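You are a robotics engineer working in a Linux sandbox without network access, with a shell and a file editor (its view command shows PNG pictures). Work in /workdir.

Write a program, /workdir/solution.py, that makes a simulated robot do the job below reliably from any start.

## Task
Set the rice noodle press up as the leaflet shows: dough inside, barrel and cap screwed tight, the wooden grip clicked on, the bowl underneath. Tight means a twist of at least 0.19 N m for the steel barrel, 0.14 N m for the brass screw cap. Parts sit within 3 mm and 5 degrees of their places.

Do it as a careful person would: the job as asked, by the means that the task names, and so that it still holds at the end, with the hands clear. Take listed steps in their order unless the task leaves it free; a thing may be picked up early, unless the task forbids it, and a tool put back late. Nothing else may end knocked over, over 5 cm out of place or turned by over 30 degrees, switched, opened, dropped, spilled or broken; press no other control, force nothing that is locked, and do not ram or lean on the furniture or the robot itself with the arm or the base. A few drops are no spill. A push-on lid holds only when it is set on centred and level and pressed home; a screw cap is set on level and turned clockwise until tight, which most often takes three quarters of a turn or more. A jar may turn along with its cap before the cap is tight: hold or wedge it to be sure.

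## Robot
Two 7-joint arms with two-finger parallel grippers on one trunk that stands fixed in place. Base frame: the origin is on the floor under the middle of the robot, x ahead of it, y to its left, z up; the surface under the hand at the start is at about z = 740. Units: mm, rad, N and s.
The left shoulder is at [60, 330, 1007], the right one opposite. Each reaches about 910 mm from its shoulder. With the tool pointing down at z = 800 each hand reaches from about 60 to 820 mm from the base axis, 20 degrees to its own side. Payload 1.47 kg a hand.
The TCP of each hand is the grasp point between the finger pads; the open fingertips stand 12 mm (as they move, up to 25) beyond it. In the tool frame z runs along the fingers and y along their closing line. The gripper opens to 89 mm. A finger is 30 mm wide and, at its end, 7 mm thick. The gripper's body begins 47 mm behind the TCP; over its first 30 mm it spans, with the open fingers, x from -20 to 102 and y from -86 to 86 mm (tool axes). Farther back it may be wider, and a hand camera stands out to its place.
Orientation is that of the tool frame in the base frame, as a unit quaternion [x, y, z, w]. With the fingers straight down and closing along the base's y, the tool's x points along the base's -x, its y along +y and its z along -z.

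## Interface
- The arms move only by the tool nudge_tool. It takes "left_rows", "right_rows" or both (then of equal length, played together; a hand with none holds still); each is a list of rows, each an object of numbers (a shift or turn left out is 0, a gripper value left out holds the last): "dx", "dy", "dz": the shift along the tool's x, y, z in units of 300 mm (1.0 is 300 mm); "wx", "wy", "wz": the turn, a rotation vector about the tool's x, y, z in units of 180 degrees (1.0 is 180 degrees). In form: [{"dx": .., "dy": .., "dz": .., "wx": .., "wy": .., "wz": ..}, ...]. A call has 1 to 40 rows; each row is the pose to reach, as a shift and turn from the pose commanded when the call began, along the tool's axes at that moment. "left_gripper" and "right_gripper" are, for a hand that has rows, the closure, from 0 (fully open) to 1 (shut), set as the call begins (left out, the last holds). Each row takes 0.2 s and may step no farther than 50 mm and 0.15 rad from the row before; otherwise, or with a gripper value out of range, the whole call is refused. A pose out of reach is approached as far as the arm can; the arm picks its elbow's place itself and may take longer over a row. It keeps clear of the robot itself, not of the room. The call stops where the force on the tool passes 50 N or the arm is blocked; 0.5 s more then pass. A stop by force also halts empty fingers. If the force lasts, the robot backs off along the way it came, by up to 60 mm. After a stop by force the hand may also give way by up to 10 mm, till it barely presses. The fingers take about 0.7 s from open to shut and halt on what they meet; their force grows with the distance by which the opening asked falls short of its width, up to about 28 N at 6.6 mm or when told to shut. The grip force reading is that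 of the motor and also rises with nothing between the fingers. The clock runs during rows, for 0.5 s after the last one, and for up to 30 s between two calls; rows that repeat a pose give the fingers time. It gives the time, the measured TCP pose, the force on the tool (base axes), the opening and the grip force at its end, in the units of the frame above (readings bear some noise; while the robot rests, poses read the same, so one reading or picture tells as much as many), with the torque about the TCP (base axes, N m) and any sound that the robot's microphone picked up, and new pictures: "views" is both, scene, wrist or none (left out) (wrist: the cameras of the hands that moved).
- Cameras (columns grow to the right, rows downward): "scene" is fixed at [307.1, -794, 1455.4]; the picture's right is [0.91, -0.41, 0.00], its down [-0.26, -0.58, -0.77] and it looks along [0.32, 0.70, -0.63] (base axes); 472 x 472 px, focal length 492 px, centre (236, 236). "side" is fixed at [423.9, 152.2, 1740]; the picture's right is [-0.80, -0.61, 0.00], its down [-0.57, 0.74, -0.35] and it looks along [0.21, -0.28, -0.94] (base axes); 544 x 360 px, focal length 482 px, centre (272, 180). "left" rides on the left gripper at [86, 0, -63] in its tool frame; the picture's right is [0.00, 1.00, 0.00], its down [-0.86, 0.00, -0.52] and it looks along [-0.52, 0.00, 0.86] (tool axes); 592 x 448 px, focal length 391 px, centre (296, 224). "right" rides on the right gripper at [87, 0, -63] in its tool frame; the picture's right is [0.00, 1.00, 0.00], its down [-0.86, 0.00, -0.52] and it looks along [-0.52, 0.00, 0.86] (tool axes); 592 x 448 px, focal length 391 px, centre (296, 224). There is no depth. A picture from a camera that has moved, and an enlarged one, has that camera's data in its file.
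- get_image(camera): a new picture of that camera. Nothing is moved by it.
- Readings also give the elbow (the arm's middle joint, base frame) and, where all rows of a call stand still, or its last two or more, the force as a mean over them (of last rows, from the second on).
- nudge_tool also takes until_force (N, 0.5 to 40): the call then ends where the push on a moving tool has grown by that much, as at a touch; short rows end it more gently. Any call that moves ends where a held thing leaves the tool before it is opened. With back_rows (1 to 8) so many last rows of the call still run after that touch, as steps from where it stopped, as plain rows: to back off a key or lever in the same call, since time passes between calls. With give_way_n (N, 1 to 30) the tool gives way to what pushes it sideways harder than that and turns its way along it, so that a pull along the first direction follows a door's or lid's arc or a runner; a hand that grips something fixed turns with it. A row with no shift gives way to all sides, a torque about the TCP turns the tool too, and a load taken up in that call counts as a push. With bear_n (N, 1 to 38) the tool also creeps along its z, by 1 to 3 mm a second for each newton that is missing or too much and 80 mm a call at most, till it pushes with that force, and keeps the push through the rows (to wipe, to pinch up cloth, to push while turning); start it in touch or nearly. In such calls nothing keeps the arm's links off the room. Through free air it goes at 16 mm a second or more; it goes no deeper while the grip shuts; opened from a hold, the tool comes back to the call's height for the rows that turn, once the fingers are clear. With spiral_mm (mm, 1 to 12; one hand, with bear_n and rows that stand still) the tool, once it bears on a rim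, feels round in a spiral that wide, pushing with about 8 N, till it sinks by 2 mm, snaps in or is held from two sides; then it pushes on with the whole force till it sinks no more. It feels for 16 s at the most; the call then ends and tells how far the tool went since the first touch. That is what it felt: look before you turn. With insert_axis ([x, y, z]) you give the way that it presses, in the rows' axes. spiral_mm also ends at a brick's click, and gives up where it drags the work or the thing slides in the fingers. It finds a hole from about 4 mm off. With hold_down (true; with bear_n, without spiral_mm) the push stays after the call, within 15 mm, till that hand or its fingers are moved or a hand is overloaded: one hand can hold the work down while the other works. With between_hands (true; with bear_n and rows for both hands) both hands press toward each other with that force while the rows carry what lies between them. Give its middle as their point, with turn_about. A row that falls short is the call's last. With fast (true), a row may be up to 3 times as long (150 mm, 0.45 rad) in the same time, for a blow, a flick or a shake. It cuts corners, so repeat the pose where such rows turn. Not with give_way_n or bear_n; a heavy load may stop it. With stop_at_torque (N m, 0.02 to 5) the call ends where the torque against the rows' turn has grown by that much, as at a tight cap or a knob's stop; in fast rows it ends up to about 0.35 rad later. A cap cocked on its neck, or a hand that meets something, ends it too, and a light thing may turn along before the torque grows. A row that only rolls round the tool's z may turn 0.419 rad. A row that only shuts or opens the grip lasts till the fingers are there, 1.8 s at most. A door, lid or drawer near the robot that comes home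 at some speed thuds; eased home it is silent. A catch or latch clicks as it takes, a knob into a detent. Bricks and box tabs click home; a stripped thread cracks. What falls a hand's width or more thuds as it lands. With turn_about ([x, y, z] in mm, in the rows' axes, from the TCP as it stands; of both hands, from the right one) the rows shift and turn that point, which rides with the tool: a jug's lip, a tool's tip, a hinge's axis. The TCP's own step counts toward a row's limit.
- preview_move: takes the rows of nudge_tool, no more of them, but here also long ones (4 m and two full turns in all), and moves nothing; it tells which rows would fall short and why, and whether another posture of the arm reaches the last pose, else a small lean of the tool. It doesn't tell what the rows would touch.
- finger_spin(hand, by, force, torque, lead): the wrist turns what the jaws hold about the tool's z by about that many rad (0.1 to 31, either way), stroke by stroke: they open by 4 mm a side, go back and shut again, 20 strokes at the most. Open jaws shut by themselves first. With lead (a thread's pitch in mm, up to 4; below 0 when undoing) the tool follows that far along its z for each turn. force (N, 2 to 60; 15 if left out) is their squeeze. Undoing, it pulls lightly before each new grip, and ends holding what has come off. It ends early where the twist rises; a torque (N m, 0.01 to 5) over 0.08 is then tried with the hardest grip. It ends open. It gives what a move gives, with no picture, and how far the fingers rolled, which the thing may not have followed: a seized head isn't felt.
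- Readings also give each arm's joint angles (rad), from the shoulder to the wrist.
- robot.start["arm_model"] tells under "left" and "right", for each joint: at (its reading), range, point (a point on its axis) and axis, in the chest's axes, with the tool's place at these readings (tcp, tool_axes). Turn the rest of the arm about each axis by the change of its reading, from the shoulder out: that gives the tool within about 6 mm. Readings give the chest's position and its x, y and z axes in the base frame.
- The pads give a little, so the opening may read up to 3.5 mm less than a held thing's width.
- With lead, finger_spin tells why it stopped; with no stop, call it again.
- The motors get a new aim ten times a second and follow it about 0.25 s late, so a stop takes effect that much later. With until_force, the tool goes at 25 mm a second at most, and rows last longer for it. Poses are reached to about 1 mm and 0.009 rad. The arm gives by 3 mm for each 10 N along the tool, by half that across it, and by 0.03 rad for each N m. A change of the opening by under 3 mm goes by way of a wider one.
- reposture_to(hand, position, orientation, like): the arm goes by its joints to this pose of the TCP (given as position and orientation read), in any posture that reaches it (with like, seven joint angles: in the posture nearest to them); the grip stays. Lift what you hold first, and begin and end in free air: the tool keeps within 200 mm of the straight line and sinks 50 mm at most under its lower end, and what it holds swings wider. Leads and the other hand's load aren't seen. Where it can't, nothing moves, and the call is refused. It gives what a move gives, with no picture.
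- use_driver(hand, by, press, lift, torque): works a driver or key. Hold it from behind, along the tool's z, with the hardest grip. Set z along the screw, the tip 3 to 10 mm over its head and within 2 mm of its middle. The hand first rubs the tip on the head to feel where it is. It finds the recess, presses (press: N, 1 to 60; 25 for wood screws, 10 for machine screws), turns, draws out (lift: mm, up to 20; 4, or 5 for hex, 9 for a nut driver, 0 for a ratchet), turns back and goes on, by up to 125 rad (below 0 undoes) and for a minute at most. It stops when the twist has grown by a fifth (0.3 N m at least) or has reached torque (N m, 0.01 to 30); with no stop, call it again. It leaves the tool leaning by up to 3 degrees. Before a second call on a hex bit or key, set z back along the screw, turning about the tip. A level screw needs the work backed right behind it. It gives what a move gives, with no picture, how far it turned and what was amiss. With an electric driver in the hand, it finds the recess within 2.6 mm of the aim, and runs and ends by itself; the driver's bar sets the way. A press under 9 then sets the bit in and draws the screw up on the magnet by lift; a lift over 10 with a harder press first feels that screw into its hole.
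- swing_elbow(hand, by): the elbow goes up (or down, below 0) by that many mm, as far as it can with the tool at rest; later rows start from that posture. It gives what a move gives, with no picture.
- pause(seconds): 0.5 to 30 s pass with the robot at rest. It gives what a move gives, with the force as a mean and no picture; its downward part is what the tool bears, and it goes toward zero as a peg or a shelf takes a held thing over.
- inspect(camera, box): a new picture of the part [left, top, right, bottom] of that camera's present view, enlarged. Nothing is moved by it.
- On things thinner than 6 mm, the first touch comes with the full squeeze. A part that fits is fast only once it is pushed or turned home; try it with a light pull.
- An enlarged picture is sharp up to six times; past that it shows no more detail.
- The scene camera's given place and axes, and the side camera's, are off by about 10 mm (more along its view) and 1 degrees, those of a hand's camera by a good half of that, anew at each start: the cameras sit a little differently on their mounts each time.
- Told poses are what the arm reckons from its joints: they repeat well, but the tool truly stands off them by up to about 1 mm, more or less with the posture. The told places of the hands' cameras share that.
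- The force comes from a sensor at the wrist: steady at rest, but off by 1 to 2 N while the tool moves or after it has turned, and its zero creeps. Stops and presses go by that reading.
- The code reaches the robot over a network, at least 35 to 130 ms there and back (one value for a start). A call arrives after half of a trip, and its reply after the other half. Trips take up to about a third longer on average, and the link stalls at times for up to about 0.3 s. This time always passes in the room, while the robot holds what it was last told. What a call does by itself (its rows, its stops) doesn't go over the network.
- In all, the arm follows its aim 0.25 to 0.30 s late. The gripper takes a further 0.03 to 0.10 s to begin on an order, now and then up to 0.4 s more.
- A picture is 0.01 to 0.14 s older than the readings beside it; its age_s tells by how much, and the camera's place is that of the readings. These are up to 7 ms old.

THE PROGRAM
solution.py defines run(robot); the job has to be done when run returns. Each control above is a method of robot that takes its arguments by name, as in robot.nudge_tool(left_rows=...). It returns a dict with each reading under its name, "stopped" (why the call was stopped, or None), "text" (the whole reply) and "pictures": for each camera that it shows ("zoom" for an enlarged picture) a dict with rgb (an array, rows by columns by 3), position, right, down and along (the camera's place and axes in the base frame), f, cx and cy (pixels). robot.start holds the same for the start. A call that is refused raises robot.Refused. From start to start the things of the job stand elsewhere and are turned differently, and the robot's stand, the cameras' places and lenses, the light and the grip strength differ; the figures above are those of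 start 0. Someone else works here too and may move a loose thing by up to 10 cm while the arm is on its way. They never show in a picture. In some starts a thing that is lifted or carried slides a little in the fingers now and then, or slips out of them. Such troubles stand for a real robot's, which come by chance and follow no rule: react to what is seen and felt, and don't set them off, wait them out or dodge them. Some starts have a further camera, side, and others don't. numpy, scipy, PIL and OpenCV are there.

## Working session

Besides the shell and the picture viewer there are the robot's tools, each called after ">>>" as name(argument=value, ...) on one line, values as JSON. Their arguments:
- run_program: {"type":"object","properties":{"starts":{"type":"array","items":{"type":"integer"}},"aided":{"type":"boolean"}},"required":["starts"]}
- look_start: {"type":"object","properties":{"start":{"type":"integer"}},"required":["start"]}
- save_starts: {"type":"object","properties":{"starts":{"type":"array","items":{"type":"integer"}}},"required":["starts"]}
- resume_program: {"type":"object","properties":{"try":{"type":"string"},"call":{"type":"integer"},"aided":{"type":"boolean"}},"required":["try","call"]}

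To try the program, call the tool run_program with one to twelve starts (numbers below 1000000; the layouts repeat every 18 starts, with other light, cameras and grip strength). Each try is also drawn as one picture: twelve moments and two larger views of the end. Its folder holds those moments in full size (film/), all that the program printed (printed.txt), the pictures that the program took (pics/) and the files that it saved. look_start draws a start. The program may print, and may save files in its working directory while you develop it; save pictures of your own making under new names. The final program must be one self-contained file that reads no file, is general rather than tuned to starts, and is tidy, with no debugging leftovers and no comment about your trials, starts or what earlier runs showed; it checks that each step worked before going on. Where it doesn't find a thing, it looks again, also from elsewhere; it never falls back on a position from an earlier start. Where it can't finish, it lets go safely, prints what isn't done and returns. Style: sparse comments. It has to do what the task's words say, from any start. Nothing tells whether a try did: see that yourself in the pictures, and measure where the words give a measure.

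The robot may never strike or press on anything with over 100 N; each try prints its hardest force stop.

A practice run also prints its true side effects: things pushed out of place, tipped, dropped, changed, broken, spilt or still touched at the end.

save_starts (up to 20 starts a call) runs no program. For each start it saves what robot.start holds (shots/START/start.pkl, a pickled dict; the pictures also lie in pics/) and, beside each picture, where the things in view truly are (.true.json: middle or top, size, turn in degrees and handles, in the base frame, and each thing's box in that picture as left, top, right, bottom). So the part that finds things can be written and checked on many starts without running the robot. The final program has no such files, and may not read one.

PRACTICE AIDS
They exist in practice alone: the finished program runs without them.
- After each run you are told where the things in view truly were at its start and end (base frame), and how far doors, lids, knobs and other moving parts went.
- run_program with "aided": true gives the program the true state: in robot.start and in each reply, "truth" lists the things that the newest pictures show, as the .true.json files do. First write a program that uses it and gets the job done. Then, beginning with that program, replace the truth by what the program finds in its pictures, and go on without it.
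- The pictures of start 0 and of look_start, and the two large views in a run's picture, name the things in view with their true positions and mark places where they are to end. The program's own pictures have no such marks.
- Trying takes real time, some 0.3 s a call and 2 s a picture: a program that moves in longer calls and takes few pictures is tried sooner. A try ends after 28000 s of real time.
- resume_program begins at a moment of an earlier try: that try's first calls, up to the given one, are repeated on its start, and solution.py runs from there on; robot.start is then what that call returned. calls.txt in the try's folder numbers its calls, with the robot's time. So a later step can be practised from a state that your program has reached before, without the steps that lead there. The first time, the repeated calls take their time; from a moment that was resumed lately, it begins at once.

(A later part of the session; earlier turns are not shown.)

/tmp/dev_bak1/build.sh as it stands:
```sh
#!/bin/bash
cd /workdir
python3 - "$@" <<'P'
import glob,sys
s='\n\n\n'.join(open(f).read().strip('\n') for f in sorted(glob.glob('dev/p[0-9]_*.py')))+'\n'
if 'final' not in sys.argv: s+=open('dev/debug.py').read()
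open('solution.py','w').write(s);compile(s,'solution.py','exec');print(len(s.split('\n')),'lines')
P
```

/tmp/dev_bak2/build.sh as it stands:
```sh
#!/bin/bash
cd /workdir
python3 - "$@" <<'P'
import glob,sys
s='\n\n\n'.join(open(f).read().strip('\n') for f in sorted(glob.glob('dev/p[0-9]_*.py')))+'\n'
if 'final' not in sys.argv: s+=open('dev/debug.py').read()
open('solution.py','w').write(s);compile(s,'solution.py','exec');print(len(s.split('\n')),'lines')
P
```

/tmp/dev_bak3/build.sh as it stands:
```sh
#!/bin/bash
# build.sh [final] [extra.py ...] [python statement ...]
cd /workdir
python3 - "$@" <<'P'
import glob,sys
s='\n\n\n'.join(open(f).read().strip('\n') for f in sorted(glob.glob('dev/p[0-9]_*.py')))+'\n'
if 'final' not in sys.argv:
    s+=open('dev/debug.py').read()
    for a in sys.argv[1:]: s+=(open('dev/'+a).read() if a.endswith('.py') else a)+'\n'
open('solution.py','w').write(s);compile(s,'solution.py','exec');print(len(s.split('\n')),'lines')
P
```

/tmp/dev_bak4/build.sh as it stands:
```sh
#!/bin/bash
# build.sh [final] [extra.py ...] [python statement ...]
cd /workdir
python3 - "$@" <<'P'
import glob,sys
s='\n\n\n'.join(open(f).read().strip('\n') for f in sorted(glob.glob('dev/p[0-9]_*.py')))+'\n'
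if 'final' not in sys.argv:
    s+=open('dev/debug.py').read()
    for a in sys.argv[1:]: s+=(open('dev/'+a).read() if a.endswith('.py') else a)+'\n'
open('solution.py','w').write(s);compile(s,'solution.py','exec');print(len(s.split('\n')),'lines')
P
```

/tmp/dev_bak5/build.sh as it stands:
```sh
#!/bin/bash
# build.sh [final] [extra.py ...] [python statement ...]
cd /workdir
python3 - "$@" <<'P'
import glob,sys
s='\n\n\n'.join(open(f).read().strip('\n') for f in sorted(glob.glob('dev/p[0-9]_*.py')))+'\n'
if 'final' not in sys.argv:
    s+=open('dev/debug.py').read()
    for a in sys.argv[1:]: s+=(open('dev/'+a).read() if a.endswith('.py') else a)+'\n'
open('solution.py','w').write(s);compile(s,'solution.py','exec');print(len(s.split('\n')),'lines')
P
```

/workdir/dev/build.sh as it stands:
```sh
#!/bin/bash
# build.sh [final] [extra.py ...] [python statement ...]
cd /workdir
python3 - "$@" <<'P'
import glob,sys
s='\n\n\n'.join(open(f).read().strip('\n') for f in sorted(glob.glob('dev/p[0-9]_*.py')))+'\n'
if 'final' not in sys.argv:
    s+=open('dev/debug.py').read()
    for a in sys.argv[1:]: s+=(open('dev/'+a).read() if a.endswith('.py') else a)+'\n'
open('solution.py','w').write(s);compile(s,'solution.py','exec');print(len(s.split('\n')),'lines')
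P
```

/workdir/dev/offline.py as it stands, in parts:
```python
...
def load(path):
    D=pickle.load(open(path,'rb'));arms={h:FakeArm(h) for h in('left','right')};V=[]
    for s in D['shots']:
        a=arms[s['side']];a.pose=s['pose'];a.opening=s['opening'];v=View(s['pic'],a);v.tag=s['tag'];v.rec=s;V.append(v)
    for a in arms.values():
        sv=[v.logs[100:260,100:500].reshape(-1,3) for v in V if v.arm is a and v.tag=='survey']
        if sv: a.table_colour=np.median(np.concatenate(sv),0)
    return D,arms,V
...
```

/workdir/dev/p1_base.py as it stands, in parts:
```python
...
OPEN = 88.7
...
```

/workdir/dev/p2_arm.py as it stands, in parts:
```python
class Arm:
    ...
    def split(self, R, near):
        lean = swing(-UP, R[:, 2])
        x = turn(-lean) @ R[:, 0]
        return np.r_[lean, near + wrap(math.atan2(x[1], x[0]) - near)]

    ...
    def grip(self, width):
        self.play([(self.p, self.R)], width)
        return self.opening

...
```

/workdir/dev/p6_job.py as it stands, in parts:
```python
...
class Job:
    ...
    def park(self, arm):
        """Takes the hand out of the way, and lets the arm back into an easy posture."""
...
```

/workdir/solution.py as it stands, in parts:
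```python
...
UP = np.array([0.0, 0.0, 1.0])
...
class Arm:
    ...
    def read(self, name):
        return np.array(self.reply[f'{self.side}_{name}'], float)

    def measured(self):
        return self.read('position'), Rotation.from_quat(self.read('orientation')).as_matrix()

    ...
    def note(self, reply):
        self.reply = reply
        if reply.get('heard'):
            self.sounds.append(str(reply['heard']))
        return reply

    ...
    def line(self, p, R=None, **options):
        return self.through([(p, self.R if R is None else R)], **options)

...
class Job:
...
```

```bash
cd /workdir; cat > /tmp/j2.py <<'E'
import pickle,sys,re,glob,json,numpy as np
tot=0
for path in sorted(glob.glob('runs/0[23]*')):
    try: rec=pickle.load(open(path+'/rec.pkl','rb'))
    except Exception as e: continue
    if not rec.get('calls'): continue
    tot+=1
    for side in('left','right'):
        last=None
        for n,name,k,text in rec['calls']:
            d=dict(l.split(': ',1) for l in text.split('\n') if ': ' in l)
            q=d.get(side+'_joint angles')
            if not q: continue
            q=np.array(json.loads(q));p=d.get(side+'_position')
            if last is not None and abs(q[2])>1.2 and abs(last[0][2])<=1.2 and n>8: print(path[5:],side[0],n,name[:5],last[0].round(1)[:5],last[1],'->',q.round(1)[:5],p)
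            if name=='reposture_to' and k['hand']==side and n>8: print('      repost',n,last[0].round(1),'->',q.round(1))
            last=q,p
print(tot)
E
python3 /tmp/j2.py | cut -c1-200 | tail -90; python3 - <<'E'
import pickle
rec=pickle.load(open('/workdir/runs/031_start34/rec.pkl','rb'))
for n,name,k,text in rec['calls']:
    if 150<=n<=157: print(n,name,k,[l for l in text.split('\n') if not l.startswith(('left_','chest','truth','right_ft','right_wr','right_gr','right_el'))])
E
```

```text
029_start24 l 295 nudge [ 1.8 -0.7 -1.   2.2 -1.3] [526.2, 55.2, 1126.6] -> [ 2.5 -0.5 -1.6  1.4 -0.7] [623.4, 65.5, 1173.1]
029_start24 l 303 nudge [ 1.1 -0.9 -0.8  2.2 -0.8] [501.5, 346.1, 1130.5] -> [ 2.  -0.6 -1.7  1.5 -0.8] [701.6, 345.4, 1129.9]
029_start24 l 322 nudge [ 1.4 -1.1 -0.8  2.2 -1.1] [502.7, 345.5, 1130.6] -> [ 2.  -0.9 -1.3  1.5 -1.2] [700.7, 346.6, 1129.9]
029_start24 l 342 nudge [ 2.1 -1.2 -1.2  1.5 -1.5] [701.9, 346.5, 1130.3] -> [ 2.7 -1.  -1.4  1.2 -1.5] [700.7, 95.6, 1130.7]
029_start24 r 163 nudge [ 1.1  0.6 -1.1  1.3  0.4] [705.4, -88.5, 1124.4] -> [ 2.5  0.5 -2.2  2.   0.3] [504.4, -89.1, 1125.1]
      repost 166 [ 2.1  0.8 -2.8  2.4  0.3  1.3 -0.4] -> [-0.6 -0.7  0.1  2.4  0.1  1.2 -0.1]
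029_start24 r 385 nudge [ 1.3 -1.  -0.8  2.2 -1. ] [505.4, -339.3, 1124.6] -> [ 2.  -0.8 -1.5  1.5 -1. ] [705.0, -339.7, 1124.7]
029_start25 l 69 nudge [-1.1 -0.8  0.4  2.4  0.4] [340.3, 480.1, 1059.4] -> [-1.7 -0.5  2.1  1.9  0.8] [590.7, 29.6, 923.9]
029_start25 l 106 nudge [-1.1 -0.8  0.4  2.4  0.4] [341.1, 480.4, 1059.8] -> [-1.3 -0.3  1.6  2.4  0.5] [533.6, 211.0, 884.3]
      repost 120 [-2.5  1.1  2.5  2.4 -0.7  1.5  0.7] -> [-0.6 -0.7  0.1  2.4  0.1  1.2 -0.1]
029_start25 l 320 nudge [ 0.7 -1.1 -0.7  2.4 -0.7] [341.1, 479.8, 1060.2] -> [ 2.7 -0.6 -2.1  1.7 -0.8] [670.6, 51.8, 952.8]
029_start25 l 349 nudge [ 0.9 -1.3 -0.7  2.4 -0.9] [340.3, 479.4, 1060.4] -> [ 2.4 -1.2 -1.8  1.9 -1.2] [671.8, 58.9, 904.9]
029_start25 l 416 nudge [ 0.7 -1.1 -0.7  2.4 -0.8] [340.1, 480.0, 1059.2] -> [ 2.5 -0.8 -1.9  2.  -2.1] [630.7, 28.8, 896.2]
029_start25 r 60 nudge [ 0.7  0.  -0.2  2.3 -1. ] [539.0, -111.1, 920.2] -> [ 2.1  0.5 -1.6  2.4 -0.1] [528.3, -111.7, 919.1]
029_start25 r 121 nudge [-0.  -0.8 -0.3  2.4 -0.3] [340.2, -479.8, 1059.7] -> [-1.  -0.4  1.5  2.4 -0.4] [520.3, -98.4, 918.6]
029_start25 r 129 nudge [-0.8  0.1  1.2  2.4 -1.2] [517.4, -58.9, 920.4] -> [-1.8  0.3  2.1  2.3 -0.5] [575.2, -142.1, 1022.9]
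029_start25 r 133 nudge [-0.4  0.5  1.1  1.5 -0.6] [639.1, -64.2, 1052.9] -> [-1.4  0.4  1.9  2.3 -0.9] [538.3, -58.7, 1025.1]
      repost 156 [-2.6  1.   2.5  2.4 -0.6  1.4  0.6] -> [-0.6 -0.7  0.1  2.4  0.1  1.2 -0.1]
029_start25 r 307 nudge [ 0.9  0.3 -0.   2.2 -1.6] [526.2, -24.4, 891.4] -> [-1.3  0.9  1.5  2.4 -1. ] [546.1, -156.9, 920.6]
029_start25 r 385 nudge [-0.1  0.9  0.8  1.1 -0.7] [754.0, -96.1, 936.3] -> [-1.   1.4  1.2  1.9 -0.6] [708.6, -208.9, 863.6]
029_start26 l 193 nudge [-0.8  0.7  1.1  1.4 -0.5] [706.5, 329.0, 998.0] -> [-2.6  1.   2.5  2.4 -0.7] [340.5, 480.6, 1059.1]
      repost 194 [-2.6  1.   2.5  2.4 -0.7  1.5  0.6] -> [-0.6 -0.7  0.1  2.4  0.1  1.2 -0.1]
029_start26 l 207 nudge [-0.4  0.4  1.   2.2 -0.4] [460.2, 51.4, 833.4] -> [-0.6  0.3  1.2  2.2 -0.2] [459.7, 51.2, 893.2]
029_start26 l 324 nudge [ 1.2  0.5 -1.1  1.4  0.4] [694.2, 81.7, 1120.2] -> [ 2.6  0.5 -2.2  2.1  0.3] [494.2, 82.1, 1121.6]
      repost 327 [ 2.1  0.8 -2.8  2.4  0.3  1.3 -0.4] -> [-0.6 -0.7  0.1  2.4  0.1  1.2 -0.1]
029_start26 r 331 nudge [ 1.1 -0.9 -0.7  2.3 -0.8] [491.3, -342.3, 1122.2] -> [ 2.  -0.5 -1.6  1.6 -0.7] [692.3, -343.5, 1121.9]
029_start27 l 38 nudge [-0.   0.1 -0.3  2.3  0.2] [576.5, 510.7, 928.0] -> [ 1.5  0.7 -1.5  2.5  0.7] [529.9, 435.8, 896.4]
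      repost 41 [ 2.1  0.8 -2.8  2.4  0.3  1.3 -0.3] -> [-0.6 -0.7  0.1  2.4  0.1  1.2 -0.1]
029_start27 l 77 nudge [-0.6 -0.2  0.9  2.4  0.3] [537.3, 165.9, 948.9] -> [-1.  -0.8  1.5  2.4  0.6] [540.1, 174.0, 950.7]
029_start27 l 132 nudge [-0.7  0.4  0.7  2.2  0.5] [646.2, 342.6, 874.8] -> [-1.8  1.1  1.4  2.6  0.4] [555.2, 391.5, 863.0]
029_start27 l 137 nudge [-0.2  1.2  1.   0.5  2.1] [691.1, 352.3, 937.0] -> [-1.9  0.8  2.2  2.   2.4] [339.9, 480.9, 1060.8]
      repost 141 [-1.9  0.8  2.2  2.   2.4 -1.5 -2.3] -> [-0.6 -0.7  0.1  2.4  0.1  1.2 -0.1]
029_start27 l 166 nudge [ 0.3  0.1 -0.5  2.2  0.3] [625.2, 402.2, 927.1] -> [ 1.6  0.7 -1.5  2.5  0.7] [564.4, 339.2, 897.5]
      repost 169 [ 2.2  0.8 -2.8  2.4  0.3  1.3 -0.3] -> [-0.6 -0.7  0.1  2.4  0.1  1.2 -0.1]
029_start27 l 205 nudge [-0.9 -0.8  0.3  2.4  0.3] [340.6, 480.1, 1060.8] -> [-1.6 -0.6  2.2  1.7  0.5] [496.0, -30.3, 901.1]
      repost 225 [-2.6  1.   2.5  2.4 -0.7  1.5  0.6] -> [-0.6 -0.7  0.1  2.4  0.1  1.2 -0.1]
029_start27 l 241 nudge [-0.3  0.5  0.7  1.4 -0.3] [650.7, 199.5, 987.6] -> [-1.6  0.7  1.7  2.6 -0.6] [523.5, 212.8, 918.4]
029_start27 l 272 nudge [-1.1  0.2  1.2  2.2 -0.2] [521.5, 282.4, 873.8] -> [-1.9  0.6  2.2  2.4 -0.7] [483.4, 237.7, 956.1]
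029_start27 l 297 nudge [-0.9 -0.8  0.3  2.4  0.3] [340.5, 480.1, 1060.1] -> [-1.5 -0.5  2.1  1.9  0.5] [461.5, -36.9, 902.3]
029_start27 l 317 nudge [-1.2 -0.9  0.5  2.4  0.5] [339.6, 479.4, 1059.8] -> [-1.6 -0.8  2.   2.   0.9] [504.1, 66.5, 809.4]
029_start27 l 338 nudge [-1.5 -1.   0.6  2.4  0.6] [340.3, 480.7, 1060.1] -> [-2.5 -1.1  2.2  1.3  1. ] [749.3, 279.0, 827.8]
029_start27 l 363 nudge [-1.  -0.8  1.   2.1  1. ] [556.1, 172.3, 1139.9] -> [-2.  -0.7  1.6  1.2  0.8] [652.0, 198.4, 1169.1]
029_start27 l 369 nudge [-1.2 -0.9  0.8  2.2  0.9] [500.7, 339.0, 1124.6] -> [-2.  -0.7  1.6  1.6  0.9] [701.1, 337.7, 1123.2]
029_start27 l 444 nudge [-1.1 -0.8  0.4  2.4  0.4] [341.2, 479.5, 1059.0] -> [-1.8 -0.8  2.1  1.7  0.7] [563.0, 33.0, 876.0]
029_start27 l 460 nudge [-1.3 -0.9  0.5  2.4  0.5] [339.9, 479.9, 1059.5] -> [-1.5 -0.8  1.8  1.9  1.2] [578.1, -0.8, 905.7]
      repost 500 [ 0.9 -0.5 -0.9  2.   2.7 -1.3 -2.6] -> [-0.6 -0.7  0.1  2.4  0.1  1.2 -0.1]
029_start27 r 424 nudge [ 0.1  0.   0.4  2.3 -0.1] [528.8, -47.4, 937.7] -> [-1.4  0.8  1.6  2.5 -0.9] [501.2, -130.9, 907.0]
      repost 428 [-2.7  1.   2.5  2.4 -0.6  1.4  0.5] -> [-0.6 -0.7  0.1  2.4  0.1  1.2 -0.1]
029_start28 l 140 nudge [ 1.4 -0.5 -1.1  2.5 -0.6] [437.4, 240.3, 884.6] -> [ 1.6 -0.3 -1.4  2.6 -0.6] [436.9, 240.5, 829.0]
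029_start28 l 162 nudge [ 1.4 -0.3 -1.   2.5 -0.6] [492.9, 128.6, 928.5] -> [ 3.  -0.9 -2.3  1.1 -0.5] [608.0, 94.3, 911.0]
      repost 165 [ 2.1  0.8 -2.8  2.4  0.3  1.3 -0.3] -> [-0.6 -0.7  0.1  2.4  0.1  1.2 -0.1]
029_start28 l 351 nudge [ 0.2 -0.1  0.2  2.5  0.3] [500.9, 119.6, 924.0] -> [-0.8 -0.7  1.6  2.6 -0.8] [417.6, 44.9, 835.7]
029_start28 r 107 nudge [ 1.  -0.8 -0.7  2.2 -0.7] [498.1, -333.2, 1126.2] -> [ 2.1 -0.4 -1.9  1.6 -0.5] [698.4, -333.9, 1127.1]
      repost 114 [ 2.1  0.8 -2.8  2.4  0.3  1.3 -0.3] -> [-0.6 -0.7  0.1  2.4  0.1  1.2 -0.1]
029_start28 r 268 nudge [-0.2  0.3  0.6  2.   0.2] [611.5, -69.4, 933.9] -> [-1.2  1.2  1.5  2.5  0.8] [545.1, -145.8, 861.8]
      repost 271 [-2.6  1.   2.5  2.4 -0.6  1.5  0.6] -> [-0.6 -0.7  0.1  2.4  0.1  1.2 -0.1]
029_start29 l 201 nudge [ 0.2 -0.2  0.2  2.6  0.3] [496.8, 168.7, 930.4] -> [-0.8 -0.7  1.6  2.8 -0.2] [418.9, 101.4, 835.6]
029_start30 l 52 nudge [ 0.1  0.4  0.3  1.6 -0.1] [632.6, 138.9, 913.6] -> [-1.2  0.4  1.5  2.5  0.8] [535.2, 187.6, 872.9]
029_start30 l 94 nudge [ 0.3  0.6  0.3  1.2 -0.2] [647.6, 2.1, 983.2] -> [-1.1  1.1  1.5  2.4  0.6] [556.2, 96.5, 883.7]
029_start30 l 102 nudge [ 0.9  0.2 -0.3  2.2  0.4] [595.1, 32.7, 938.2] -> [-1.2  1.   1.6  2.4 -0.4] [556.7, 96.4, 987.2]
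029_start30 r 288 nudge [ 0.9  1.  -1.1  1.3  0.8] [569.3, -200.1, 870.3] -> [ 1.7  1.1 -1.9  2.4  1.3] [500.0, -273.3, 925.8]
      repost 297 [ 1.7  1.  -2.5  2.4  0.6  1.4 -0.6] -> [-0.6 -0.7  0.1  2.4  0.1  1.2 -0.1]
029_start30 r 322 nudge [ 1.2  0.3 -0.9  1.6  0.3] [598.9, -88.5, 1057.0] -> [ 2.3  0.8 -1.6  2.6  0.8] [481.5, -126.6, 911.1]
029_start30 r 339 nudge [ 1.4 -0.4 -0.8  2.5 -0.5] [418.1, -88.8, 931.0] -> [ 1.9 -1.2 -2.   2.7 -0.2] [483.5, -134.1, 817.2]
      repost 360 [ 2.1  0.8 -2.7  2.4  0.4  1.3 -0.4] -> [-0.6 -0.7  0.1  2.4  0.1  1.2 -0.1]
030_start9 l 68 nudge [-0.1  0.1 -0.2  2.3  0.2] [583.9, 509.6, 924.8] -> [ 1.5  0.8 -1.5  2.5  0.9] [534.1, 442.4, 896.6]
      repost 71 [ 2.2  0.8 -2.8  2.4  0.3  1.3 -0.3] -> [-0.6 -0.7  0.1  2.4  0.1  1.2 -0.1]
030_start9 l 232 nudge [-0.9  0.4  0.9  2.6 -0.3] [526.6, 251.4, 794.7] -> [-1.3  0.3  1.3  2.6 -0.3] [528.6, 257.2, 839.3]
030_start9 l 242 nudge [-0.9  0.7  1.2  2.5 -2.4] [524.2, 199.3, 775.6] -> [-1.   0.6  1.2  2.6 -2.4] [494.1, 199.5, 775.9]
030_start9 l 257 nudge [-0.9  0.7  1.1  2.4 -2.4] [554.8, 200.0, 776.6] -> [-1.2  0.5  1.5  2.8 -2.4] [420.6, 203.9, 776.0]
      repost 259 [-2.4  1.2  2.4  2.4 -0.8  1.6  0.7] -> [-0.6 -0.7  0.1  2.4  0.1  1.2 -0.1]
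030_start9 r 46 nudge [ 1.  -0.8 -0.7  2.3 -0.7] [498.8, -336.8, 1116.7] -> [ 2.1 -0.4 -1.8  1.6 -0.5] [698.8, -336.6, 1116.9]
      repost 53 [ 2.2  0.8 -2.8  2.4  0.3  1.3 -0.3] -> [-0.6 -0.7  0.1  2.4  0.1  1.2 -0.1]
030_start9 r 87 nudge [-0.6 -0.7  0.1  2.4  0.1] [340.1, -480.1, 1060.2] -> [-1.  -0.8  1.8  2.3  0.3] [513.4, 3.1, 909.8]
031_start33 l 154 nudge [-0.2  0.9  0.8  1.2 -0.4] [490.9, 195.9, 879.3] -> [-1.6  0.3  1.9  2.4 -0.4] [475.4, 201.8, 883.8]
031_start33 r 205 nudge [ 0.8 -1.2 -0.7  2.4 -0.8] [339.7, -479.8, 1059.6] -> [ 2.8 -1.1 -2.   1.2 -1. ] [745.1, -134.6, 893.5]
031_start34 r 132 nudge [ 0.5 -1.  -0.6  2.4 -0.6] [340.6, -480.1, 1060.3] -> [ 2.3 -0.4 -2.2  2.3 -0.8] [560.1, -265.4, 808.6]
      repost 156 [ 3.1 -1.2 -1.6  1.  -1.3  1.7  0.9] -> [ 2.9 -1.2 -1.5  1.1 -1.2  1.7  0.9]
031_start34 r 174 nudge [ 0.7 -1.1 -0.7  2.4 -0.7] [339.9, -479.5, 1061.7] -> [ 3.  -0.8 -2.1  1.1 -0.7] [639.3, -14.7, 999.2]
031_start34 r 187 nudge [ 0.9 -1.3 -0.7  2.4 -0.9] [341.8, -481.0, 1059.9] -> [ 2.  -1.4 -1.7  2.5 -2.6] [549.1, -107.2, 887.1]
031_start34 r 197 nudge [ 2.  -1.  -1.2  2.2 -1.5] [570.6, -96.1, 1109.0] -> [ 2.5 -1.  -1.4  1.3 -0.9] [659.9, -94.7, 1131.8]
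031_start34 r 204 nudge [ 1.1 -1.4 -0.7  2.3 -0.9] [340.4, -479.6, 1060.0] -> [ 3.  -1.  -1.7  1.1 -1. ] [639.3, -15.6, 999.1]
      repost 220 [ 3.1 -1.1 -1.6  1.  -1.2  1.7  0.4] -> [ 2.9 -1.1 -1.6  1.1 -1.1  1.7  0.4]
031_start35 r 112 nudge [ 0.4 -0.9 -0.6  2.4 -0.5] [340.5, -479.9, 1060.6] -> [ 1.5 -0.7 -1.3  2.5 -0.6] [435.2, -222.0, 874.0]
031_start35 r 146 nudge [-1.3  1.1  1.1  2.3 -0.9] [611.9, -251.3, 845.5] -> [-2.7  1.   2.5  2.4 -0.6] [339.7, -480.1, 1060.4]
      repost 147 [-2.7  1.   2.5  2.4 -0.6  1.4  0.5] -> [-0.6 -0.7  0.1  2.4  0.1  1.2 -0.1]
031_start38 l 31 nudge [ 0.1  0.7  0.7  1.2 -0.5] [622.4, -15.7, 957.1] -> [-1.4  0.5  1.6  2.6 -0.1] [527.1, 194.6, 888.4]
031_start38 r 62 nudge [ 0.5 -1.  -0.6  2.4 -0.6] [341.0, -480.2, 1059.9] -> [ 2.5 -1.1 -2.2  1.3 -1. ] [851.9, -309.0, 917.2]
      repost 78 [ 1.  -0.6 -1.   2.   2.5 -1.4 -2.5] -> [-0.6 -0.7  0.1  2.4  0.1  1.2 -0.1]
61
150 finger_spin {'hand': 'right', 'force': 22, 'by': 18, 'torque': 0.3, 'lead': 3.0} ['t: 366.3', 'right_position: [649.2, -0.2, 941.2]', 'right_orientation: [1.0, -0.004, 0.022, -0.011]', 'right_opening: 57.3', 'right_joint angles: [3.081, -1.213, -1.621, 0.988, -1.265, 1.681, 0.948]', 'fingers rolled: 0.733', 'strokes: 6', 'stopped: the arm has no room for the strokes']
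151 finger_spin {'hand': 'right', 'force': 22, 'by': -20, 'lead': -3.0} ['t: 367.2', 'right_position: [649.2, -0.2, 941.2]', 'right_orientation: [1.0, -0.004, 0.022, -0.01]', 'right_opening: 57.0', 'right_joint angles: [3.081, -1.213, -1.621, 0.988, -1.265, 1.682, 0.948]', 'fingers rolled: 0.0', 'strokes: 0', 'stopped: the wrist has no room to roll']
152 nudge_tool {'right_gripper': 0.17700112739571594} ['t: 368.3', 'right_position: [649.1, -0.2, 941.1]', 'right_orientation: [1.0, -0.004, 0.022, -0.011]', 'right_mean force: [-0.1, 0.04, -0.26]', 'right_opening: 73.6', 'right_joint angles: [3.079, -1.213, -1.62, 0.99, -1.265, 1.682, 0.948]', "right joints allow a turn about the tool's z of: [0.0, 0.0]"]
153 nudge_tool {} ['t: 369.4', 'right_position: [649.1, -0.2, 941.1]', 'right_orientation: [1.0, -0.004, 0.022, -0.011]', 'right_opening: 73.6', 'right_joint angles: [3.079, -1.213, -1.62, 0.99, -1.265, 1.682, 0.948]', 'right hand out of reach, approached as far as the arm can: row 1 (row 1: joint 1 at its end (1 is at the shoulder); short by 9.0 mm and 0.0 rad)', "right joints allow a turn about the tool's z of: [0.0, 0.0]"]
154 nudge_tool {'right_gripper': 0.0} ['t: 370.8', 'right_position: [649.1, -0.2, 941.1]', 'right_orientation: [1.0, -0.004, 0.022, -0.011]', 'right_opening: 88.3', 'right_joint angles: [3.079, -1.213, -1.62, 0.99, -1.265, 1.682, 0.948]', 'right hand out of reach, approached as far as the arm can: row 1 (row 1: joint 1 at its end (1 is at the shoulder); short by 10.0 mm and 0.0 rad)', "right joints allow a turn about the tool's z of: [0.0, 0.0]"]
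155 nudge_tool {} ['t: 371.7', 'right_position: [649.1, -0.2, 941.1]', 'right_orientation: [1.0, -0.004, 0.022, -0.011]', 'right_opening: 88.3', 'right_joint angles: [3.079, -1.213, -1.62, 0.99, -1.265, 1.682, 0.948]', 'right hand out of reach, approached as far as the arm can: row 1 (row 1: joint 1 at its end (1 is at the shoulder); short by 10.0 mm and 0.0 rad)', "right joints allow a turn about the tool's z of: [0.0, 0.0]"]
156 reposture_to {'hand': 'right', 'position': [340.0, -480.0, 1060.0], 'like': [-0.5, -0.8, 0.0, 2.3, 0.0, 1.3, 0.0], 'orientation': [0.9699241968220723, -0.22199175962111434, 0.09731702623588663, 0.02227347040725667]} ['t: 373.3', 'right_position: [658.1, -42.3, 977.9]', 'right_orientation: [0.998, 0.022, 0.027, -0.055]', 'right_opening: 89.0', 'right_joint angles: [2.909, -1.183, -1.538, 1.087, -1.206, 1.656, 0.855]', 'stops so far: 1, the hardest at 50 N', 'stopped (right hand): the force on the tool passed its limit at 50 N (the readings are from after the stop); the commanded pose is now the measured one']
157 nudge_tool {'right_gripper': 0.0} ['t: 377.2', 'right_position: [552.2, -108.4, 886.5]', 'right_orientation: [0.832, -0.205, 0.374, -0.356]', 'right_opening: 88.3', 'right_joint angles: [1.929, -1.518, -1.67, 2.48, -2.604, 0.806, 2.22]', "right joints allow a turn about the tool's z of: [1.222, -6.283]", 'stops so far: 1, the hardest at 50 N']
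```

```bash
cd /workdir; sed -n '/> place_bowl/,$p' runs/031_start31/log.txt | cut -c1-200 | head -40; grep -h "fit slide_bowl" runs/031_start3[2358]/log.txt | cut -c1-200; cat /tmp/ed.py; cat dev/x_res.py | head -30
```

```text
 162  405.2  > place_bowl bowl
 162  405.2    > ready bowl
 162  405.2    > pick plan(R hold(bowl -0.00 o30) yaw -1.7 cost 1.2 -> bowl[520.1   0.3 740. ]^0 s0.00 m0)
 165  413.0      fit verify bowl s=0.84 m=116 foot [ 674.9 -371.4  740. ] d [-0.5  0.6  0. ] da 0.000 lean 0.0 | err [-1.1  0.6  0.5] prior [-0.6  0.   0.5] tilt 0
 170  419.3    > set_down R [521.1 -51.1 795.6] R
 172  426.7      stop: row 12 (right hand): touch  [521.3, -51.4, 797.6] [0.0, 0.2, -0.5] 5.6
 175  429.5      fit verify bowl s=0.88 m=143 foot [521.6  -2.8 740. ] d [ 0.9 -3.2  0. ] da 0.000 lean 0.0 | err [-0.4  0.2  0.5] prior [-1.4  3.4  0.5] tilt 0
 175  429.5    > slide_bowl
 178  434.2      fit verify bowl s=0.99 m=182 foot [521.4  -3.7 740. ] d [-0.2 -0.9  0. ] da 0.000 lean 0.0 | err [-0.6 -0.7  0.5] prior [-0.4  0.2  0.5] tilt 0
 183  444.2      fit slide_bowl bowl s=0.87 m=64 foot [590.   -0.4 740. ] d [0. 0. 0.] da 0.000 lean 0.0 | err [-1.  -0.4  0.5] prior [-1.  -0.4  0.5] tilt 0
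 189  452.3      fit slide_bowl bowl s=0.86 m=66 foot [638.9  -0.4 740. ] d [0.9 0.  0. ] da 0.000 lean 0.0 | err [-1.1 -0.4  0.5] prior [-2.  -0.4  0.5] tilt 0
 193  456.6      fit slide_bowl bowl s=0.87 m=57 foot [646.4  -0.1 740. ] d [-0.6  0.3  0. ] da 0.000 lean 0.0 | err [-0.6 -0.1  0.5] prior [ 0.  -0.4  0.5] tilt 0
 199  462.7      fit slide_bowl bowl s=0.82 m=54 foot [650.6  -0.6 740. ] d [ 0.6 -0.2  0. ] da 0.000 lean 0.0 | err [-1.4 -0.6  0.5] prior [-2.  -0.4  0.5] tilt 0
 203  466.6      fit slide_bowl bowl s=0.84 m=55 foot [650.6  -0.7 740. ] d [ 0.6 -0.3  0. ] da 0.000 lean 0.0 | err [-1.4 -0.7  0.5] prior [-2.  -0.4  0.5] tilt 0
 204  469.5    ! slide_bowl the bowl is not seen under the outlet
 204  469.5  ! place_bowl the bowl is not seen under the outlet
 204  469.5  > place_bowl bowl
 204  469.5    > ready bowl
 204  469.5      > staging bowl[652.6  -0.7 740. ]^0 s0.84 m55
 204  469.5      > clearing bowl[652.6  -0.7 740. ]^0 s0.84 m55 110 {'bowl'}
 204  469.5      > shove bowl[652.6  -0.7 740. ]^0 s0.84 m55 stroke(R lean 1.09 [565.  -1. 769.]->[630.  -1. 769.] drag False w106)
 210  496.0      > search bowl
 210  496.0        > examine bowl [717.6  -0.8 763.5]
 219  513.5        < examine bowl[707.1  -6.1 740.4]^0 s0.94 m125 | err [-0.9 -0.1  0.9] tilt 0 age 0
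 219  513.5      < search True 
 219  513.5    > pick plan(R hold(bowl 0.18 o30) yaw -1.2 cost 5.8 -> bowl[520.1   0.3 740. ]^0 s0.00 m0)
 221  536.8      fit verify bowl s=0.89 m=137 foot [707.   -6.3 740. ] d [-0.2 -0.2  0. ] da 0.000 lean 0.0 | err [-1.  -0.3  0.5] prior [-0.9 -0.1  0.5] tilt 0
 226  544.3    > set_down R [525.2 -50.3 795.2] R
 228  553.8      stop: row 12 (right hand): touch  [525.7, -50.0, 796.8] [-0.1, 0.0, -0.3] 6.0
 231  556.4      fit verify bowl s=0.87 m=128 foot [519.2  -1.8 740. ] d [-1.3 -2.4  0. ] da 0.000 lean 0.0 | err [-0.8  0.2  0.5] prior [0.5 2.6 0.5] tilt 0
 231  556.4    > slide_bowl
 234  560.9      fit verify bowl s=0.99 m=185 foot [519.2  -2.2 740. ] d [ 0.  -0.3  0. ] da 0.000 lean 0.0 | err [-0.8 -0.2  0.5] prior [-0.8  0.2  0.5] tilt 0
 240  572.0      fit slide_bowl bowl s=0.83 m=70 foot [591.3  -1.  740. ] d [ 1.2 -0.6  0. ] da 0.000 lean 0.0 | err [-0.7  0.   0.5] prior [-2.   0.6  0.5] tilt 0
 244  578.1      fit slide_bowl bowl s=0.82 m=63 foot [638.9  -0.9 740. ] d [ 0.9 -0.5  0. ] da 0.000 lean 0.0 | err [-1.1  0.1  0.5] prior [-2.   0.6  0.5] tilt 0
 250  584.5      fit slide_bowl bowl s=0.88 m=60 foot [647.3  -0.1 740. ] d [0.3 0.3 0. ] da 0.000 lean 0.0 | err [-0.7 -0.1  0.5] prior [-1.  -0.4  0.5] tilt 0
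 255  589.5      fit slide_bowl bowl s=0.85 m=54 foot [649.4  -0.9 740. ] d [-0.6 -0.5  0. ] da 0.000 lean 0.0 | err [-0.6  0.1  0.5] prior [0.  0.6 0.5] tilt 0
 256  592.5  > withdraw
 174  437.9      fit slide_bowl bowl s=0.74 m=51 foot [593.6   0.5 740. ] d [ 3.1 -0.3  0. ] da 0.000 lean 0.0 | err [1.6 0.5 0.5] prior [-1.5  0.8  0.5] tilt 0
 178  444.2      fit slide_bowl bowl s=0.68 m=52 foot [641.8   0.6 740. ] d [ 3.3 -0.3  0. ] da 0.000 lean 0.0 | err [1.8 0.6 0.5] prior [-1.5  0.9  0.5] tilt 0
 182  448.7      fit slide_bowl bowl s=0.66 m=48 foot [647.3   1.2 740. ] d [-0.2  0.3  0. ] da 0.000 lean 0.0 | err [1.3 0.2 0.5] prior [ 1.5 -0.1  0.5] tilt 0
 186  453.0      fit slide_bowl bowl s=0.71 m=49 foot [652.2   1.2 740. ] d [1.7 0.3 0. ] da 0.000 lean 0.0 | err [2.2 0.2 0.5] prior [ 0.5 -0.1  0.5] tilt 0
 288  709.0      fit slide_bowl bowl s=0.80 m=70 foot [591.2  -0.6 740. ] d [ 1.2 -0.3  0. ] da 0.000 lean 0.0 | err [ 0.2 -0.6  0.5] prior [-1.1 -0.3  0.5] tilt 0
 292  715.2      fit slide_bowl bowl s=0.85 m=58 foot [638.1  -1.1 740. ] d [ 0.2 -0.8  0. ] da 0.000 lean 0.0 | err [ 0.1 -1.1  0.5] prior [-0.1 -0.3  0.5] tilt 0
 296  719.6      fit slide_bowl bowl s=0.82 m=53 foot [647.1  -0.3 740. ] d [0.2 0.  0. ] da 0.000 lean 0.0 | err [ 0.1 -0.3  0.5] prior [-0.1 -0.3  0.5] tilt 0
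 301  724.8      fit slide_bowl bowl s=0.84 m=50 foot [650.1   0.  740. ] d [0.2 0.3 0. ] da 0.000 lean 0.0 | err [ 0.1 -1.   0.5] prior [-0.1 -1.3  0.5] tilt 0
 203  510.0      fit slide_bowl bowl s=0.72 m=60 foot [592.9  -0.3 740. ] d [ 3.1 -0.6  0. ] da 0.000 lean 0.0 | err [ 1.9 -0.3  0.5] prior [-1.2  0.3  0.5] tilt 0
 207  516.0      fit slide_bowl bowl s=0.76 m=52 foot [639.8  -0.  740. ] d [ 2.  -0.3  0. ] da 0.000 lean 0.0 | err [ 1.8 -0.   0.5] prior [-0.2  0.3  0.5] tilt 0
 211  520.5      fit slide_bowl bowl s=0.85 m=52 foot [649.   -0.4 740. ] d [ 2.2 -0.6  0. ] da 0.000 lean 0.0 | err [ 1.  -0.4  0.5] prior [-1.2  0.3  0.5] tilt 0
 215  524.5      fit slide_bowl bowl s=0.84 m=50 foot [650.9  -0.  740. ] d [ 1.1 -0.3  0. ] da 0.000 lean 0.0 | err [ 0.9 -0.   0.5] prior [-0.2  0.3  0.5] tilt 0
 210  547.5      fit slide_bowl bowl s=0.77 m=64 foot [591.6  -0.  740. ] d [1.2 0.  0. ] da 0.000 lean 0.0 | err [ 0.6 -1.   0.5] prior [-0.7 -1.   0.5] tilt 0
 215  555.2      fit slide_bowl bowl s=0.69 m=55 foot [639.6   0.2 740. ] d [1.2 0.3 0. ] da 0.000 lean 0.0 | err [ 0.6 -0.8  0.5] prior [-0.7 -1.1  0.5] tilt 0
 219  560.0      fit slide_bowl bowl s=0.75 m=52 foot [647.3  -0.7 740. ] d [ 0.  -0.6  0. ] da 0.000 lean 0.0 | err [ 0.3 -0.7  0.5] prior [ 0.3 -0.1  0.5] tilt 0
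 223  564.5      fit slide_bowl bowl s=0.76 m=54 foot [650.3  -0.1 740. ] d [0. 0. 0.] da 0.000 lean 0.0 | err [ 1.3 -1.1  0.5] prior [ 1.3 -1.1  0.5] tilt 0
def sub(f,a,b):
    f='/workdir/dev/'+f;s=open(f).read();assert s.count(a)==1,(f,a,s.count(a));open(f,'w').write(s.replace(a,b))

def resumed(robot,placed):
    job=Job(robot)
    for a in job.arms: a.mount,a.table_colour,a.stand=map(np.array,{'left': [[0.13910484161693262, -0.31406408743022507, 13.484517579349747, 0.002204953263066232, 0.0016559618015048448, 0.0020864234844397127], [4.8876729011535645, 4.732320785522461, 4.456191062927246], [650.080735937798, 50.41249323848384, -0.0002050065477147284]], 'right': [[3.2101901870506473, -5.383418318349953, -0.7811114097486385, -0.006309618667264704, 0.001848110189351343, -0.0019984327170223743], [4.951831340789795, 4.807393550872803, 4.503583908081055], [650.1301993373672, 50.31380391240827, 0.0010439521308198204]]}[a.side])
    job.room.stand=job.arms[0].stand;job.room.stand=job.press_arm().stand
    job.working=min(job.arms,key=lambda a:norm(a.p[:2]-job.room.stand[:2]))
    for n in placed: job.note_placed(n)
    return job
```

```bash
cd /workdir; cp solution.py /tmp/sol_dev.py; cat > dev/x_elbow.py <<'E'

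def run(robot):
    job=Job(robot);arm=job.arms[1]
    print(arm.read('joint angles'),arm.read('elbow'),arm.p)
    for by in (60,150):
        try:
            r=arm.note(robot.swing_elbow(hand='right',by=by));arm.p,arm.R=arm.measured()
            print(by,arm.read('joint angles'),arm.read('elbow'),arm.p,r['stopped'],r['text'].split('\n')[-2:])
        except robot.Refused as e: print('refused',e)
    print(arm.line(arm.p+120*UP),arm.read('joint angles'),arm.measured()[0])
E
dev/build.sh x_elbow.py
```

```text
1834 lines
```

>>> resume_program(try="031_start34", call=152, aided=true)

```text
start 34: the program ran to its end; ended at 371 s after 3 calls; force stops 0; side effects: none; picture: runs/032_start34/film.png
truly, at the start (base frame, mm): brass noodle disc middle [596.0, 183.0, 748.0], turned 1.0 degrees; roll of rice dough middle [495.0, 301.0, 762.0], turned 168.0 degrees; press plunger middle [746.0, 55.0, 782.0], turned -158.0 degrees; blue-rimmed rice bowl middle [783.0, -119.0, 763.0], turned 0.0 degrees; steel barrel middle [528.0, 72.0, 787.0], turned 11.0 degrees; brass screw cap middle [567.0, -265.0, 750.0], turned 88.0 degrees; wooden palm grip middle [511.0, -97.0, 759.0], turned -168.0 degrees
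truly, at the end (base frame, mm): brass noodle disc middle [650.0, 0.0, 833.0], turned -10.0 degrees; roll of rice dough middle [650.0, 1.0, 863.0], turned 136.0 degrees; press plunger middle [650.0, 0.0, 928.0], turned -148.0 degrees; blue-rimmed rice bowl middle [783.0, -119.0, 763.0], turned 0.0 degrees; steel barrel middle [650.0, 0.0, 873.0], turned 22.0 degrees; brass screw cap middle [650.0, 0.0, 925.0], turned 79.0 degrees; wooden palm grip middle [511.0, -97.0, 759.0], turned -168.0 degrees; blue dough plate middle [730.0, 210.0, 742.0], turned -90.0 degrees; leaflet middle [950.0, 56.0, 873.0], turned -90.0 degrees
[ 3.08 -1.21 -1.62  0.99 -1.26  1.68  0.95] [ 338.2 -295.1 1107. ] [649.4  -0.3 941.1]
60 [ 3.08 -1.21 -1.62  0.99 -1.26  1.68  0.95] [ 338.2 -295.1 1107. ] [649.4  -0.3 941.1] None ['chest position: [-0.1, -0.1, 1007.1]', 'chest axes: [[1.0, 0.0, 0.0], [0.0, 1.0, 0.0], [0.0, 0.0, 1.0]]']
150 [ 3.08 -1.21 -1.62  0.99 -1.26  1.68  0.95] [ 338.2 -295.1 1107. ] [649.4  -0.3 941.1] None ['chest position: [-0.1, -0.1, 1007.1]', 'chest axes: [[1.0, 0.0, 0.0], [0.0, 1.0, 0.0], [0.0, 0.0, 1.0]]']
None [ 3.08 -1.21 -1.62  0.99 -1.26  1.68  0.95] [649.4  -0.3 941.1]
```

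```bash
cd /workdir; cat > dev/x_elbow.py <<'E'

def run(robot):
    job=Job(robot);arm=job.arms[1]
    arm.grip(OPEN)
    print(arm.read('joint angles'),arm.read('elbow'),arm.p)
    try:
        r=arm.note(robot.reposture_to(hand='right',position=(arm.p+15*UP).tolist(),orientation=Rotation.from_matrix(arm.R).as_quat().tolist(),like=np.clip(arm.read('joint angles'),-2.8,2.8).tolist()));arm.p,arm.R=arm.measured()
        print(arm.read('joint angles'),arm.read('elbow'),arm.p,r['stopped'],r['t'])
    except robot.Refused as e: print('refused',e)
    print(arm.line(arm.p+100*UP),arm.read('joint angles'),arm.measured()[0])
    job.park(arm);print(arm.read('joint angles'),arm.measured()[0])
E
dev/build.sh x_elbow.py
```

```text
1835 lines
```

>>> resume_program(try="031_start34", call=152, aided=true)

```text
start 34: the program ran to its end; ended at 381 s after 5 calls; force stops 0; side effects: none; picture: runs/033_start34/film.png
truly, at the start (base frame, mm): brass noodle disc middle [596.0, 183.0, 748.0], turned 1.0 degrees; roll of rice dough middle [495.0, 301.0, 762.0], turned 168.0 degrees; press plunger middle [746.0, 55.0, 782.0], turned -158.0 degrees; blue-rimmed rice bowl middle [783.0, -119.0, 763.0], turned 0.0 degrees; steel barrel middle [528.0, 72.0, 787.0], turned 11.0 degrees; brass screw cap middle [567.0, -265.0, 750.0], turned 88.0 degrees; wooden palm grip middle [511.0, -97.0, 759.0], turned -168.0 degrees
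truly, at the end (base frame, mm): press plunger middle [650.0, 0.0, 928.0], turned -148.0 degrees; blue-rimmed rice bowl middle [783.0, -119.0, 763.0], turned 0.0 degrees; steel barrel middle [650.0, 0.0, 873.0], turned 22.0 degrees; brass screw cap middle [650.0, 0.0, 925.0], turned 79.0 degrees; wooden palm grip middle [511.0, -97.0, 759.0], turned -168.0 degrees
[ 3.08 -1.21 -1.62  0.99 -1.26  1.68  0.95] [ 338.2 -295.1 1107. ] [649.4  -0.3 941.1]
[ 0.82  0.81 -0.59  1.01  0.43  1.38  0.33] [ 245.9 -172.  1178.1] [649.4  -0.5 955.2] None 373.2
None [ 0.77  0.76 -0.58  0.81  0.41  1.54  0.37] [ 647.6   -0.7 1055.1]
[ 0.56 -1.02 -0.64  2.4  -0.65  1.48  0.59] [ 340.1 -480.2 1060.6]
```

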